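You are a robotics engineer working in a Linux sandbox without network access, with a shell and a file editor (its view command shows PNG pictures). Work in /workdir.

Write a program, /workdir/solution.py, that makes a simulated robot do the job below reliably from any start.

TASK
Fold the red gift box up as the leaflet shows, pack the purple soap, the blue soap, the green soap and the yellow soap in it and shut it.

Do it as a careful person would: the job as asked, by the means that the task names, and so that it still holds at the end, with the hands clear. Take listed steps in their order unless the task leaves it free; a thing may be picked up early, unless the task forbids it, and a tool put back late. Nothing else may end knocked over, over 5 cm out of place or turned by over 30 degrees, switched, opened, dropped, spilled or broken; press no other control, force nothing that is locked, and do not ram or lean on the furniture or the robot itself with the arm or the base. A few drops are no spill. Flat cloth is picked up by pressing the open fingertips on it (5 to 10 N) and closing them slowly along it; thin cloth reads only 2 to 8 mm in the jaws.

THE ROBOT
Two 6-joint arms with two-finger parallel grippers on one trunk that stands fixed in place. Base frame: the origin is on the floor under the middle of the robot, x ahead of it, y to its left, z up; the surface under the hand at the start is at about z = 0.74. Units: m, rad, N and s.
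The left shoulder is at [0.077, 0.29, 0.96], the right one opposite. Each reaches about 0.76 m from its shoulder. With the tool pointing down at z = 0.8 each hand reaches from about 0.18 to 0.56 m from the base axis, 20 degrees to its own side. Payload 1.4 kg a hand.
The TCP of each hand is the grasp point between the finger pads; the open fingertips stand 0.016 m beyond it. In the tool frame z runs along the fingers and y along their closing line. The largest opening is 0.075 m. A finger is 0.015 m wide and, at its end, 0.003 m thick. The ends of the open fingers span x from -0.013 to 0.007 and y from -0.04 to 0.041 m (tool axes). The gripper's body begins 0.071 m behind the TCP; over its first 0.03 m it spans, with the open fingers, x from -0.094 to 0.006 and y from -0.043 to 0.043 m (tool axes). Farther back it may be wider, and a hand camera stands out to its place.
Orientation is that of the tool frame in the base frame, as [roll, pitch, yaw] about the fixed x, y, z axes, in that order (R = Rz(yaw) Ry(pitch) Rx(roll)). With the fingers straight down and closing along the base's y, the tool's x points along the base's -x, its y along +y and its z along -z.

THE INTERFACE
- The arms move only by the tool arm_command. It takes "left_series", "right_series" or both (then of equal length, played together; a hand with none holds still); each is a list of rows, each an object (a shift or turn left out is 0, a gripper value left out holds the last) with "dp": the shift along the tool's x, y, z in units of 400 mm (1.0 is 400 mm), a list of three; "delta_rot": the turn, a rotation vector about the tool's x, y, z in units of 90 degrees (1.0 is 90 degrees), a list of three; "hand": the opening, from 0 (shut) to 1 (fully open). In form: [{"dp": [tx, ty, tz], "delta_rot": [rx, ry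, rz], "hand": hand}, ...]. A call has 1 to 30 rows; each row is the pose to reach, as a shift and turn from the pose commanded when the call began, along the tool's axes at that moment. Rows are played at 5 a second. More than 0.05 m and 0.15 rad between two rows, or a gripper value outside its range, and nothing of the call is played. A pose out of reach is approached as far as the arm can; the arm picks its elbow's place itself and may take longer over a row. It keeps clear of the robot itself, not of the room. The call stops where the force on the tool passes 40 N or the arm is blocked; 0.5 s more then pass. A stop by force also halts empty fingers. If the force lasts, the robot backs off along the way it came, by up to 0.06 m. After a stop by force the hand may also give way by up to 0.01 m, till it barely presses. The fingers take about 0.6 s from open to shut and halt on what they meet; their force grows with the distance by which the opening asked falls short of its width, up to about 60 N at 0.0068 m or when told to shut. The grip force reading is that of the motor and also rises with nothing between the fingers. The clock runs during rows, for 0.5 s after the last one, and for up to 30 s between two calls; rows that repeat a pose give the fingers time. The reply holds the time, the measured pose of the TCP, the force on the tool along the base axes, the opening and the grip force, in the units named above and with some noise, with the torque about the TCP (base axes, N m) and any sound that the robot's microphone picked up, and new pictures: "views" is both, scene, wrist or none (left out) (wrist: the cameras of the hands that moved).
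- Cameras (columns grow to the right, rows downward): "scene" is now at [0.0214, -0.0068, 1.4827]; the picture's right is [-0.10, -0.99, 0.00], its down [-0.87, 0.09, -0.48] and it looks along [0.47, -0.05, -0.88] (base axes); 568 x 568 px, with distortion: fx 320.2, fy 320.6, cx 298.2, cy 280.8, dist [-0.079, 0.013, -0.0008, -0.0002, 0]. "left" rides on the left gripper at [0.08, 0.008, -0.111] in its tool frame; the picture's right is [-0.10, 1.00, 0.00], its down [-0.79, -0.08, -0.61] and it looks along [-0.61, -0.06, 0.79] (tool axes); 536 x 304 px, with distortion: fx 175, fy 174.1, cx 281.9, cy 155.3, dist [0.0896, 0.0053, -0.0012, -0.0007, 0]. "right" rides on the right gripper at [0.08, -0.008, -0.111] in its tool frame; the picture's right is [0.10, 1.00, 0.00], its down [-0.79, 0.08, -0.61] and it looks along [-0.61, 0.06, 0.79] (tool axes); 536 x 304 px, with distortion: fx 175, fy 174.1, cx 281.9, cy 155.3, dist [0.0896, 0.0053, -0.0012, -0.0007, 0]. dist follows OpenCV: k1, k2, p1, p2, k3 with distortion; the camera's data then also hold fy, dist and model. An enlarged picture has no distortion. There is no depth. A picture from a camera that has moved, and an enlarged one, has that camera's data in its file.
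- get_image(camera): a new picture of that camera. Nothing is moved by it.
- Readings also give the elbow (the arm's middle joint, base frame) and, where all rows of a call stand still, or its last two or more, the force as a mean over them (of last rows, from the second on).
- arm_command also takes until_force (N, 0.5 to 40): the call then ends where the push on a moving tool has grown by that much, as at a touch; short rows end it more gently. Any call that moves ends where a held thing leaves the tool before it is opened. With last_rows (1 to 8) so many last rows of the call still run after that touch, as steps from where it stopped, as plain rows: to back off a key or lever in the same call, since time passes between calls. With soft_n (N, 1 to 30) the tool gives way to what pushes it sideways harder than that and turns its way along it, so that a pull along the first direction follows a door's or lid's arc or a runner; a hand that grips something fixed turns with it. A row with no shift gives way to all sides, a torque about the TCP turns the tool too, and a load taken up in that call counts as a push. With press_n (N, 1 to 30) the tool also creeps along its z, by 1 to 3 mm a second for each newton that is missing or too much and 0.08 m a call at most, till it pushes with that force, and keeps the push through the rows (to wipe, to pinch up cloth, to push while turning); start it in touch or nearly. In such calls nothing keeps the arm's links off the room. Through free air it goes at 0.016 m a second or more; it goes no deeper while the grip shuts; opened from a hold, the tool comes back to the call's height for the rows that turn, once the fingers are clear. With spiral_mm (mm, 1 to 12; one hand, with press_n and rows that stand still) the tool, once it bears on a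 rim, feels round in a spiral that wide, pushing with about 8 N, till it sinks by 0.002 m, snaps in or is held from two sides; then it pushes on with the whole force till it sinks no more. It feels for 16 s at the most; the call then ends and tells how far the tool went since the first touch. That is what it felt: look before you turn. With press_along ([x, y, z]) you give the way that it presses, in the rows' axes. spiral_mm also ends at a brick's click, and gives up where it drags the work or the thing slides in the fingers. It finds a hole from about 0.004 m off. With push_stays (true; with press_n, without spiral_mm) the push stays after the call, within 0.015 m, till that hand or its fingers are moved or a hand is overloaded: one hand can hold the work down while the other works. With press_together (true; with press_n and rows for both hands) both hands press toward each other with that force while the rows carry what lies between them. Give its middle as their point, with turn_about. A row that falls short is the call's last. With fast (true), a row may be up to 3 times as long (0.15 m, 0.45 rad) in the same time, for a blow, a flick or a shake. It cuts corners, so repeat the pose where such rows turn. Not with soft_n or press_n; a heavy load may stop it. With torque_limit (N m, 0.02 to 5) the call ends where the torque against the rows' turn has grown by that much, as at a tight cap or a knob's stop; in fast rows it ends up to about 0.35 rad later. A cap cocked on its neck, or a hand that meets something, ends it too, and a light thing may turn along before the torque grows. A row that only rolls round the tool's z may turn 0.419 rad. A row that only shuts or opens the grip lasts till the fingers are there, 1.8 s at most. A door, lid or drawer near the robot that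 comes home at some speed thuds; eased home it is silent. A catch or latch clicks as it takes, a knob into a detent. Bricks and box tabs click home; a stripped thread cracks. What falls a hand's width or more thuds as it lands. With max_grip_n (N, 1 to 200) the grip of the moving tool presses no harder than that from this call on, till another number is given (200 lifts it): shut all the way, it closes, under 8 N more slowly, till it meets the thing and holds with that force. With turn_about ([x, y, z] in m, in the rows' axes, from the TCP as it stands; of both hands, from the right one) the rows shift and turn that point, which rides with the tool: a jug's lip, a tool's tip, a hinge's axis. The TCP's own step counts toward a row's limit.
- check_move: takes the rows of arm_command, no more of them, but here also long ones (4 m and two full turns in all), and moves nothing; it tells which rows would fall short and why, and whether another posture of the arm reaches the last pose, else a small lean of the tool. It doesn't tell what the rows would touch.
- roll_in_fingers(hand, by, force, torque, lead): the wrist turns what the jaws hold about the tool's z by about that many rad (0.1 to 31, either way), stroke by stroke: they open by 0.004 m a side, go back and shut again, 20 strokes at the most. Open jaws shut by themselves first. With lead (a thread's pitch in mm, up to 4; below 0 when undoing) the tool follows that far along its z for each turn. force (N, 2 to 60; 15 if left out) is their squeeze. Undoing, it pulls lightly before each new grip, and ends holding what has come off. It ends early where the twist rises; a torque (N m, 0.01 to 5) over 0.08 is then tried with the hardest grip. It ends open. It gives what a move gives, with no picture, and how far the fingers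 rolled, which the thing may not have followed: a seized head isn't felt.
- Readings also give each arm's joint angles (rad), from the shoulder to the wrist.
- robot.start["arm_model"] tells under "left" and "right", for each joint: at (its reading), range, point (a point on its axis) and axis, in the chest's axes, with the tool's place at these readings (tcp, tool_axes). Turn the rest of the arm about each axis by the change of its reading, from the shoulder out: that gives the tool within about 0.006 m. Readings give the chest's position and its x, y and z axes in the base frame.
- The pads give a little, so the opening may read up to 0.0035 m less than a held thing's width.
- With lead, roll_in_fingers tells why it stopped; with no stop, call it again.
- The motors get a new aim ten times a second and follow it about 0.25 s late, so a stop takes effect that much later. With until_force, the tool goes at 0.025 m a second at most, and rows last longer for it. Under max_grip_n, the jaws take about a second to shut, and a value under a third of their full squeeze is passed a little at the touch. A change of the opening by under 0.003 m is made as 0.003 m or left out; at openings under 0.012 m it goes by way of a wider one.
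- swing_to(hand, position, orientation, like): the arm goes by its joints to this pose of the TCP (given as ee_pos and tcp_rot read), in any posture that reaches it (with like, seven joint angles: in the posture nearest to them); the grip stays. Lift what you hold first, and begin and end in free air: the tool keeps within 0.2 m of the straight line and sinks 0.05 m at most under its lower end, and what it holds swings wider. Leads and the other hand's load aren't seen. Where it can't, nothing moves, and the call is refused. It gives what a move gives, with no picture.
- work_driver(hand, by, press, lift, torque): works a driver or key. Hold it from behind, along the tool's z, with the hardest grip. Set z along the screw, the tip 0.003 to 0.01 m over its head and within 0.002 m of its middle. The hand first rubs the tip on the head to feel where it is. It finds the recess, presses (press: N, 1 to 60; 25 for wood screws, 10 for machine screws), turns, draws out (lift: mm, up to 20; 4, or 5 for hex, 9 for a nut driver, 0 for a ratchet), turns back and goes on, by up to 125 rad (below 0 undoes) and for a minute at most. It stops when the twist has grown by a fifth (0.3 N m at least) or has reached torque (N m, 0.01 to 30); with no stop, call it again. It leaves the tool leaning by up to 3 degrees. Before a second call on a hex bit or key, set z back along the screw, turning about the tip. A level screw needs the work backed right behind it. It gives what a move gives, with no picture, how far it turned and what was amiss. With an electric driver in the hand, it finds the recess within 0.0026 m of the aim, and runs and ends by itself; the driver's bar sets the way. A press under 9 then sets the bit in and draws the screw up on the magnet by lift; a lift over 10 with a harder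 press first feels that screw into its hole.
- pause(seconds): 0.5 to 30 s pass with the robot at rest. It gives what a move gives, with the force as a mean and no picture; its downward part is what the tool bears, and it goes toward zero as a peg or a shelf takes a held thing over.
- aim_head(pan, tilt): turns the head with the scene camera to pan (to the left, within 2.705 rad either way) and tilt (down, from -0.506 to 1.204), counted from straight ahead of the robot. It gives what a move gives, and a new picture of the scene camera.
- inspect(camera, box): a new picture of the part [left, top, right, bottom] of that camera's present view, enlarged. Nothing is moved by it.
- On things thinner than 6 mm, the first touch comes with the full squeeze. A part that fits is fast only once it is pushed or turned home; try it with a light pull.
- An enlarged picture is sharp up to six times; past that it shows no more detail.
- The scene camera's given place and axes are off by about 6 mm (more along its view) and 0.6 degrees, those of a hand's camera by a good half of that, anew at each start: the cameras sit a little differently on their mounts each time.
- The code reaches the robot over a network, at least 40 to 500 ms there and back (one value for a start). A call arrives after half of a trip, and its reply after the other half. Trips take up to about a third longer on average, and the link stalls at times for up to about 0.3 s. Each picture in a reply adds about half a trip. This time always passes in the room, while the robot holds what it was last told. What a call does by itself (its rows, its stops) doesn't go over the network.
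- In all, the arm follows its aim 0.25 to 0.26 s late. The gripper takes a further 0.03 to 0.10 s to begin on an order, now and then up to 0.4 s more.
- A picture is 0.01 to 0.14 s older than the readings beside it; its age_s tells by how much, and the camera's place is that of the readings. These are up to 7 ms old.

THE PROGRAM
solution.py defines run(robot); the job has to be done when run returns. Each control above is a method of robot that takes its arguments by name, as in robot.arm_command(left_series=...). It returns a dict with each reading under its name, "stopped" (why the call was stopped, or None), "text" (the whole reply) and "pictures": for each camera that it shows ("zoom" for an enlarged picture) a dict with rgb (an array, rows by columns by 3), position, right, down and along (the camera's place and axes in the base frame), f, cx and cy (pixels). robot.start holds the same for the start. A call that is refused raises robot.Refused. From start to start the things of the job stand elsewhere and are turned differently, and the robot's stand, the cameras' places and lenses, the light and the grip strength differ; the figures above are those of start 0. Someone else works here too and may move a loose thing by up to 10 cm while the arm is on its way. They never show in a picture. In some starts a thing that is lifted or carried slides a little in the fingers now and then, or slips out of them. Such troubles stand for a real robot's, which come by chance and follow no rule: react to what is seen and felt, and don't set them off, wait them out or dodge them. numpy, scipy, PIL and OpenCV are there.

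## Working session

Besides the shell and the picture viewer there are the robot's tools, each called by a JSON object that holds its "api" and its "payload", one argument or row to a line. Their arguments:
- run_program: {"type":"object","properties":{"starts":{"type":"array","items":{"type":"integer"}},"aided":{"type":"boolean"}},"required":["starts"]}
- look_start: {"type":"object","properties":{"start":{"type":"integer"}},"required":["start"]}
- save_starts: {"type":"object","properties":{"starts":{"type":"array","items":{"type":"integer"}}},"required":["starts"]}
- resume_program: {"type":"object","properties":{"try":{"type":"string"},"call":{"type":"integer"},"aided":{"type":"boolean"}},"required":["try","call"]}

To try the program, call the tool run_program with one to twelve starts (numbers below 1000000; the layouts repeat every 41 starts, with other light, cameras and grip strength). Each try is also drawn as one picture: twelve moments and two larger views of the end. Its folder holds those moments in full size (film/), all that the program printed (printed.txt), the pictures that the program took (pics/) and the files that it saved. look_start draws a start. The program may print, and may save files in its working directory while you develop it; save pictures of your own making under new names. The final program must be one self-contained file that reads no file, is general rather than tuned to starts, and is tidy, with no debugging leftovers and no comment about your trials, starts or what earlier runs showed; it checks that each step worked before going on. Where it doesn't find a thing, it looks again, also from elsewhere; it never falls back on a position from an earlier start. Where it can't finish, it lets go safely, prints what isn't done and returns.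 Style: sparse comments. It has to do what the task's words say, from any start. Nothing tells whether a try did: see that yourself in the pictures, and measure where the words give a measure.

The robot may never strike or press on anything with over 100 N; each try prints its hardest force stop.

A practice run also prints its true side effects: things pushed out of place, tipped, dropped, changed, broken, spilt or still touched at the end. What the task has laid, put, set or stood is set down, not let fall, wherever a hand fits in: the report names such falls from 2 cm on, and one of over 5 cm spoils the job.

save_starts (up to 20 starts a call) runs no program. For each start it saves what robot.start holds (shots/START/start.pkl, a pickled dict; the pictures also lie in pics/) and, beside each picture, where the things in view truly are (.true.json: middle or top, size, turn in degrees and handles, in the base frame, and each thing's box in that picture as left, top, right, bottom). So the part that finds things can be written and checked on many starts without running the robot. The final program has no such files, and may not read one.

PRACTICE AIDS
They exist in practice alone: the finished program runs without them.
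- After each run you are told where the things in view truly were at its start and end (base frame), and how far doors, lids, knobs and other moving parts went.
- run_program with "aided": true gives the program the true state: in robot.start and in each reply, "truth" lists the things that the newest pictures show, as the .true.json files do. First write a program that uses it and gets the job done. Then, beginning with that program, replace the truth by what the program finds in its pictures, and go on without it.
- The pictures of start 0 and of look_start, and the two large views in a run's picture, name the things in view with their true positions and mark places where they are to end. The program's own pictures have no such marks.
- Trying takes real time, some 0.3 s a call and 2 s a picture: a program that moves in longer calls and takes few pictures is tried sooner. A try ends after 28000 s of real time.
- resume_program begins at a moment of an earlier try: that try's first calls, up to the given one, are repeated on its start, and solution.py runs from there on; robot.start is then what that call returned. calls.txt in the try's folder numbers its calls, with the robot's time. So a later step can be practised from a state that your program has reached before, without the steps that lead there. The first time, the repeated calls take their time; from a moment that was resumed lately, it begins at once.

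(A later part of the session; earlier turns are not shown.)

```bash
cd /workdir && ls && wc -l src/*.py dev/*.py
```

```text
__pycache__
dev
mk.py
old
pics
runs
shots
solution.py
src
start0
    95 src/a_math.py
   153 src/b_arm.py
    85 src/c_box.py
    99 src/d_room.py
   107 src/e_camera.py
   254 src/f_see.py
   167 src/g_rig.py
   444 src/h_strokes.py
   125 src/i_plan.py
   154 src/j_eyes.py
   231 src/k_fold.py
   194 src/l_soap.py
    72 src/m_main.py
     8 dev/S.py
    50 dev/dry.py
     9 dev/ed.py
    24 dev/fake.py
   155 dev/harness.py
    33 dev/lay.py
    13 dev/mont.py
    13 dev/obs.py
    28 dev/stub.py
    10 dev/t20.py
     7 dev/t21.py
    23 dev/t22.py
     9 dev/t23.py
    15 dev/t24.py
    16 dev/t25.py
     9 dev/t30.py
    23 dev/t31.py
    10 dev/t32.py
     8 dev/t33.py
    17 dev/t34.py
    12 dev/v1.py
    13 dev/v2.py
    18 dev/v3.py
    20 dev/v4.py
    16 dev/v5.py
    24 dev/x_seat.py
    13 dev/x_sides.py
  2776 total
```

```bash
cd /workdir && cat src/a_math.py src/b_arm.py src/c_box.py
```

```text
import itertools
import re
from functools import cached_property

import cv2
import numpy as np
from scipy.ndimage import map_coordinates
from scipy.optimize import least_squares
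from scipy.spatial import cKDTree
from scipy.spatial.transform import Rotation

MM, DEG = 0.001, np.pi / 180
EX, EY, UP = np.eye(3)
TABLE = 0.74


class Failed(Exception):
    pass


class Stopped(Exception):
    pass


def unit(v):
    v = np.asarray(v, float)
    return v / np.linalg.norm(v, axis=-1, keepdims=True)


def dot(a, b):
    return (a * b).sum(-1)


def turn(w):
    w = np.asarray(w, float)
    return Rotation.from_rotvec(w.reshape(-1, 3)).as_matrix().reshape(w.shape + (3,))


def rotvec(R):
    return Rotation.from_matrix(R[..., :3, :3]).as_rotvec()


def pose(p=(0, 0, 0), R=np.eye(3)):
    p, R = np.asarray(p, float), np.asarray(R, float)
    T = np.zeros(np.broadcast_shapes(p.shape[:-1], R.shape[:-2]) + (4, 4))
    T[..., :3, :3], T[..., :3, 3], T[..., 3, 3] = R, p, 1
    return T


def inv(T):
    R = np.swapaxes(T[..., :3, :3], -1, -2)
    return pose(-(R @ T[..., :3, 3:])[..., 0], R)


def apply(T, P):
    return np.asarray(P, float) @ T[:3, :3].T + T[:3, 3]


def shifted(T, d):
    return pose(T[..., :3, 3] + d, T[..., :3, :3])


def backed(T, d):
    return shifted(T, -d * T[..., :3, 2])


def frame(z, x):
    z = unit(z)
    x = unit(x - z * dot(np.asarray(x, float), z)[..., None])
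    return np.stack([x, np.cross(z, x), z + 0 * x], -1)


def gap(A, B):
    """Shift and turn (world axes) that lead from A to B."""
    return np.r_[B[:3, 3] - A[:3, 3], rotvec(B[:3, :3] @ A[:3, :3].T)]


def nudged(T, d):
    return pose(T[:3, 3] + d[:3], turn(d[3:]) @ T[:3, :3])


def between(A, B, step=0.04, swing=0.13):
    d = gap(A, B)
    n = max(1, int(np.ceil(max(np.linalg.norm(d[:3]) / step, np.linalg.norm(d[3:]) / swing))))
    return [nudged(A, d * i / n) for i in range(1, n + 1)]


def wrap(a, period=2 * np.pi):
    return (a + period / 2) % period - period / 2


def every(*choices):
    return np.array(list(itertools.product(*choices)), float).T


# A hand's pose is that of the point between its fingertips.
SIDE = {"left": 1.0, "right": -1.0}
OTHER = {"left": "right", "right": "left"}
TIP = pose([-0.003, 0, 0.016])
WRIST = np.array([-0.0408, 0, -0.1824])
LOW = np.array([-2.583, -1.536, 0.035, -1.536, 0.035, -2.059])
HIGH = np.array([3.019, 2.059, 3.054, 1.536, 3.107, 2.059])
UPPER, FORE, NECK, KINK, JAWS = 0.264, 0.2522, 0.074, 0.2402, 0.075
UNSEEN_GIVE = np.array([0.3, 0.3, 0.3, 0.14, 0.12, 0.1])
STIFFNESS = np.array([280, 320, 260, 13.5, 13, 10]) / (1 + UNSEEN_GIVE)

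# Spheres (x, y, z, radius) that fill a finger and the rest of the hand.
FINGER = MM * np.array([
    [5, 1.5, -2, 2], [-5, 1.5, -2, 2], [5, 3, -15, 3], [-6, 3, -15, 3], [-18, 3, -15, 3], [3, 6, -30, 6],
    [-14, 5, -30, 5], [-31, 5, -30, 5], [0, 11, -48, 9], [-25, 10, -48, 9], [-48, 8, -48, 8],
    [-2, 16, -66, 11], [-30, 16, -66, 11], [-58, 14, -66, 11], [-80, 12, -75, 11]])
PALM = MM * np.array([[x, y, -100, 18] for x in (-6, -41, -76) for y in (-28, 0, 28)]
                     + [[-41, 0, -135, 36], [83, 0, -127, 17], [55, 0, -135, 8], [28, 0, -140, 8]])
LINK_RADII = MM * np.array([40, 36, 30, 36, 46, 38, 38, 40, 42, 48, 44, 44, 44, 60])
N_FINGERS = 2 * len(FINGER)
N_HAND = N_FINGERS + len(PALM)
RADII = np.r_[FINGER[:, 3], FINGER[:, 3], PALM[:, 3], LINK_RADII]
ENDS = np.flatnonzero(np.tile(FINGER[:, 2] > -0.02, 2))


def links(hand, q):
    """The hand's pose and the places of shoulder, elbow, fourth joint and wrist."""
    s = SIDE[hand]
    q = np.asarray(q, float)
    a, b, c, d, e, f = (q[..., i, None] for i in range(6))
    out = np.cos(a) * EX - s * np.sin(a) * EY
    across = np.cross(UP, out)

    def bent(angle):
        return out * np.sin(angle) + UP * np.cos(angle)

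    shoulder = [0.06, 0.3 * s, 0.96] + 0.02 * out
    elbow = shoulder + UPPER * bent(b)
    fourth = elbow + FORE * bent(b + c - KINK)
    u = bent(b + c + d)
    wrist = fourth + NECK * u
    z = u * np.sin(e) - s * across * np.cos(e)
    x = np.cross(across, u)
    x = x * np.cos(f) - s * np.cross(z, x) * np.sin(f)
    R = np.stack([x, np.cross(z, x), z], -1)
    return pose(wrist - R @ WRIST, R), shoulder, elbow, fourth, wrist


def joints(hand, T):
    s = SIDE[hand]
    R = T[..., :3, :3]
    d = T[..., :3, 3] + R @ WRIST - [0.06, 0.3 * s, 0.96]
    out = unit(d * [1, 1, 0])
    across, x, z = np.cross(UP, out), R[..., 0], R[..., 2]
    pitch = np.arctan2(dot(z, out), z[..., 2]) % (2 * np.pi)
    u = out * np.sin(pitch)[..., None] + UP * np.cos(pitch)[..., None]
    x0 = np.cross(across, u)
    e = d - NECK * u - 0.02 * out
    reach = np.linalg.norm(e, axis=-1)
    bend = np.arccos(np.clip((reach ** 2 - UPPER ** 2 - FORE ** 2) / (2 * UPPER * FORE), -1, 1))
    second = np.arctan2(dot(e, out), e[..., 2]) - np.arctan2(FORE * np.sin(bend), UPPER + FORE * np.cos(bend))
    return np.stack([-s * np.arctan2(out[..., 1], out[..., 0]), second, bend + KINK, pitch - second - bend - KINK,
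                     np.pi / 2 + s * np.arcsin(np.clip(dot(z, across), -1, 1)),
                     -s * np.arctan2(dot(np.cross(x0, x), z), dot(x0, x))], -1)


def leeway(q):
    """How far a posture is from the joints' limits and from full stretch, in about millimetres."""
    room = np.minimum(q - LOW - [0, 0, 0, 0, 0.2, 0], HIGH - q - [0, 0, 0, 0, 0.2, 0]).min(-1)
    reach = np.sqrt(UPPER ** 2 + FORE ** 2 + 2 * UPPER * FORE * np.cos(np.maximum(q[..., 2] - KINK, 0)))
    return np.minimum(room * 80, (UPPER + FORE - 0.007 - reach) * 640)


def give(hand, q, load):
    """How far the soft joints yield when the fingertips exert this force and torque."""
    T, shoulder, elbow, fourth, wrist = links(hand, q)
    s = SIDE[hand]
    foot = np.array([0.06, 0.3 * s, 0.96])
    across = np.cross(UP, unit(shoulder - foot))
    axes = -s * UP, across, across, across, s * np.cross(unit(wrist - fourth), across), -s * T[..., :3, 2]
    return np.stack([dot(axis, np.cross(T[..., :3, 3] - point, load[..., :3]) + load[..., 3:])
                     for axis, point in zip(axes, (foot, shoulder, elbow, fourth, wrist, wrist))], -1) / STIFFNESS


def hand_spheres(T, opening):
    sideways = np.r_[np.ones(len(FINGER)), -np.ones(len(FINGER)), np.zeros(len(PALM))][:, None] * EY
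    P = np.r_[FINGER[:, :3], FINGER[:, :3] * [1, -1, 1], PALM[:, :3]]
    P = P + sideways * np.asarray(opening)[..., None, None] / 2
    return P @ np.swapaxes(T[..., :3, :3], -1, -2) + T[..., None, :3, 3]


def spheres(hand, q, opening):
    T, shoulder, elbow, fourth, wrist = links(hand, q)
    motor = unit(np.cross(wrist - fourth, np.cross(UP, shoulder - [0.06, 0.3 * SIDE[hand], 0])))
    arm = [wrist + 0.078 * motor, wrist + 0.04 * motor, wrist, (wrist + fourth) / 2]
    arm += [fourth + (elbow - fourth) * t for t in (0, 0.2, 0.4, 0.6, 0.8)]
    arm += [elbow + (shoulder - elbow) * t for t in (0, 0.25, 0.5, 0.75, 1)]
    return np.concatenate([hand_spheres(T, opening), np.stack(arm, -2)], -2)


class Arm:
    """Where an arm truly is for its readings; learnt from what its camera sees."""
    SPREAD = np.r_[0.02, 0.02, 0.02, 0.05, 0.04, 0.04, [0.003] * 3, [0.007] * 3, 0.008, 0.008, 0.003]

    def __init__(self, hand, start):
        self.hand = hand
        self.errors = np.zeros(len(self.SPREAD))
        self.mount = inv(self.read(start)) @ camera_pose(start["pictures"][hand])
        self.views = []

    def read(self, reply):
        R = Rotation.from_euler("xyz", reply[self.hand + "_tcp_rot"]).as_matrix()
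        return pose(reply[self.hand + "_ee_pos"], R) @ TIP

    def slack(self, q, errors):
        pitch = q[..., 1:4].sum(-1, keepdims=True)
        return errors[:6] + np.sin(pitch) * [0, 0, 0.003, 0.012, 0, 0]

    def true(self, T, errors=None):
        errors = self.errors if errors is None else errors
        q = joints(self.hand, T)
        off = T[..., :3, 3] - links(self.hand, q)[0][..., :3, 3]
        return shifted(links(self.hand, q + self.slack(q, errors))[0], errors[12:15] + off)

    def solve(self, T):
        return joints(self.hand, shifted(T, -self.errors[12:15]))

    def asked(self, q):
        return q - self.slack(q, self.errors)

    def order(self, T):
        return links(self.hand, self.asked(self.solve(T)))[0]

    def at(self, q):
        return shifted(links(self.hand, q)[0], self.errors[12:15])

    def camera(self, T, errors=None):
        errors = self.errors if errors is None else errors
        return self.true(T, errors) @ nudged(self.mount, errors[6:12])

    def learn(self, reading, seen):
        self.views.append((reading, seen))
        readings, seen = (np.array(v) for v in zip(*self.views))
        tip = inv(self.mount)

        def misfit(errors):
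            A, B = self.camera(readings, errors) @ tip, seen @ tip
            turned = rotvec(A[:, :3, :3] @ np.swapaxes(B[:, :3, :3], 1, 2))
            return np.r_[(A - B)[:, :3, 3].ravel() / 0.0013, turned.ravel() / 0.005, errors / self.SPREAD]

        self.errors = least_squares(misfit, self.errors, loss="soft_l1", f_scale=2, x_scale=self.SPREAD).x


# The blank in mm: x to its right side, y to the lid. Each panel has a parent, the middle of its crease,
# the way from there to its free edge, and an outline.
def mirrored(half):
    return half + [(-x, y) for x, y in half[::-1]]


PANELS = {
    "base": (None, (0, 0), (1, 0), mirrored([(91.5, -86.5), (91.5, 86.5)])),
    "front": ("base", (0, -86.5), (0, -1), mirrored([(91.5, -86.5), (91.5, -134.6)])),
    "rim": ("front", (0, -134.6), (0, -1), mirrored([(88.5, -134.6), (88.5, -141.4)])),
    "inner": ("rim", (0, -141.4), (0, -1),
              mirrored([(88.5, -141.4), (85.5, -186), (68, -186), (66, -189), (34, -189), (32, -186)])),
    "back": ("base", (0, 86.5), (0, 1), mirrored([(91.5, 86.5), (91.5, 134.5)])),
    "lid": ("back", (0, 134.5), (0, 1), mirrored([(87, 134.5), (87, 297.7)])),
    "flap": ("lid", (0, 297.7), (0, 1), mirrored([(82, 297.7), (71, 336.5)]))}
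for _mark, _s in (("+", 1), ("-", -1)):
    for _name, _parent, _crease, _way, _outline in (
            ("side", "base", (91.5, 0), (1, 0), [(91.5, -83.2), (139.7, -83.2), (139.7, 83.2), (91.5, 83.2)]),
            ("front ear", "side" + _mark, (116, -83.2), (0, -1),
             [(94.5, -83.2), (94.5, -141.7), (129, -141.7), (138, -123), (138, -83.2)]),
            ("back ear", "side" + _mark, (116, 83.2), (0, 1),
             [(94.5, 83.2), (94.5, 137.3), (128, 137.3), (138, 119), (138, 83.2)]),
            ("wing", "lid", (87, 216), (1, 0),
             [(87, 141), (96, 146), (106, 153), (116, 166), (127, 184), (127, 276), (87, 290)])):
        PANELS[_name + _mark] = (_parent, (_s * _crease[0], _crease[1]), (_s * _way[0], _way[1]),
                                 [(_s * x, y) for x, y in _outline])
HALF_CARD = 1.5 * MM
FLAT, OUTLINE, EXTENT = {}, {}, {}
for _name, (_parent, _crease, _way, _outline) in PANELS.items():
    FLAT[_name] = pose(MM * np.r_[_crease, 0], frame(UP, np.r_[_way, 0.0]))
    _P = apply(inv(FLAT[_name]), MM * np.c_[_outline, np.zeros(len(_outline))])
    OUTLINE[_name] = _P if np.cross(_P, np.roll(_P, -1, 0))[:, 2].sum() > 0 else _P[::-1]
    EXTENT[_name] = pose((_P.max(0) + _P.min(0)) / 2), (_P.max(0) - _P.min(0)) / 2 + HALF_CARD * UP
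CREASES = [name for name in PANELS if name != "base"]
JOINT = {name: inv(FLAT[PANELS[name][0]]) @ FLAT[name] for name in CREASES}


def hinge(degrees):
    c, s = np.cos(degrees * DEG), np.sin(degrees * DEG)
    return np.array([[c, 0, -s, 0], [0, 1, 0, 0], [s, 0, c, 0], [0, 0, 0, 1]])


def lying(x, y, yaw):
    return pose([x, y, TABLE + HALF_CARD], turn([0, 0, yaw]))


HOME = lying(0, 0, 0)


class Box:
    """The base's pose and each crease's angle in degrees."""

    def __init__(self, T, angles=None):
        self.T = T
        self.angles = dict(angles or dict.fromkeys(CREASES, 0.0))

    def but(self, angles=(), T=None):
        return Box(self.T if T is None else T, {**self.angles, **dict(angles)})

    @cached_property
    def frames(self):
        F = {"base": self.T}
        for name in CREASES:
            F[name] = F[PANELS[name][0]] @ JOINT[name] @ hinge(self.angles[name])
        return F

    def point(self, x, y, z):
        return apply(self.T, MM * np.array([x, y, z - 1.5]))

    def blocks(self, without=()):
        return [(F @ EXTENT[name][0], EXTENT[name][1]) for name, F in self.frames.items() if name not in without]

    def corners(self):
        return np.concatenate([apply(F, OUTLINE[name]) for name, F in self.frames.items()])

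    @property
    def place(self):
        """The move along the table that takes a box from HOME to here."""
        return self.T @ inv(HOME)

    @property
    def yaw(self):
        return np.arctan2(self.T[1, 0], self.T[0, 0])
```

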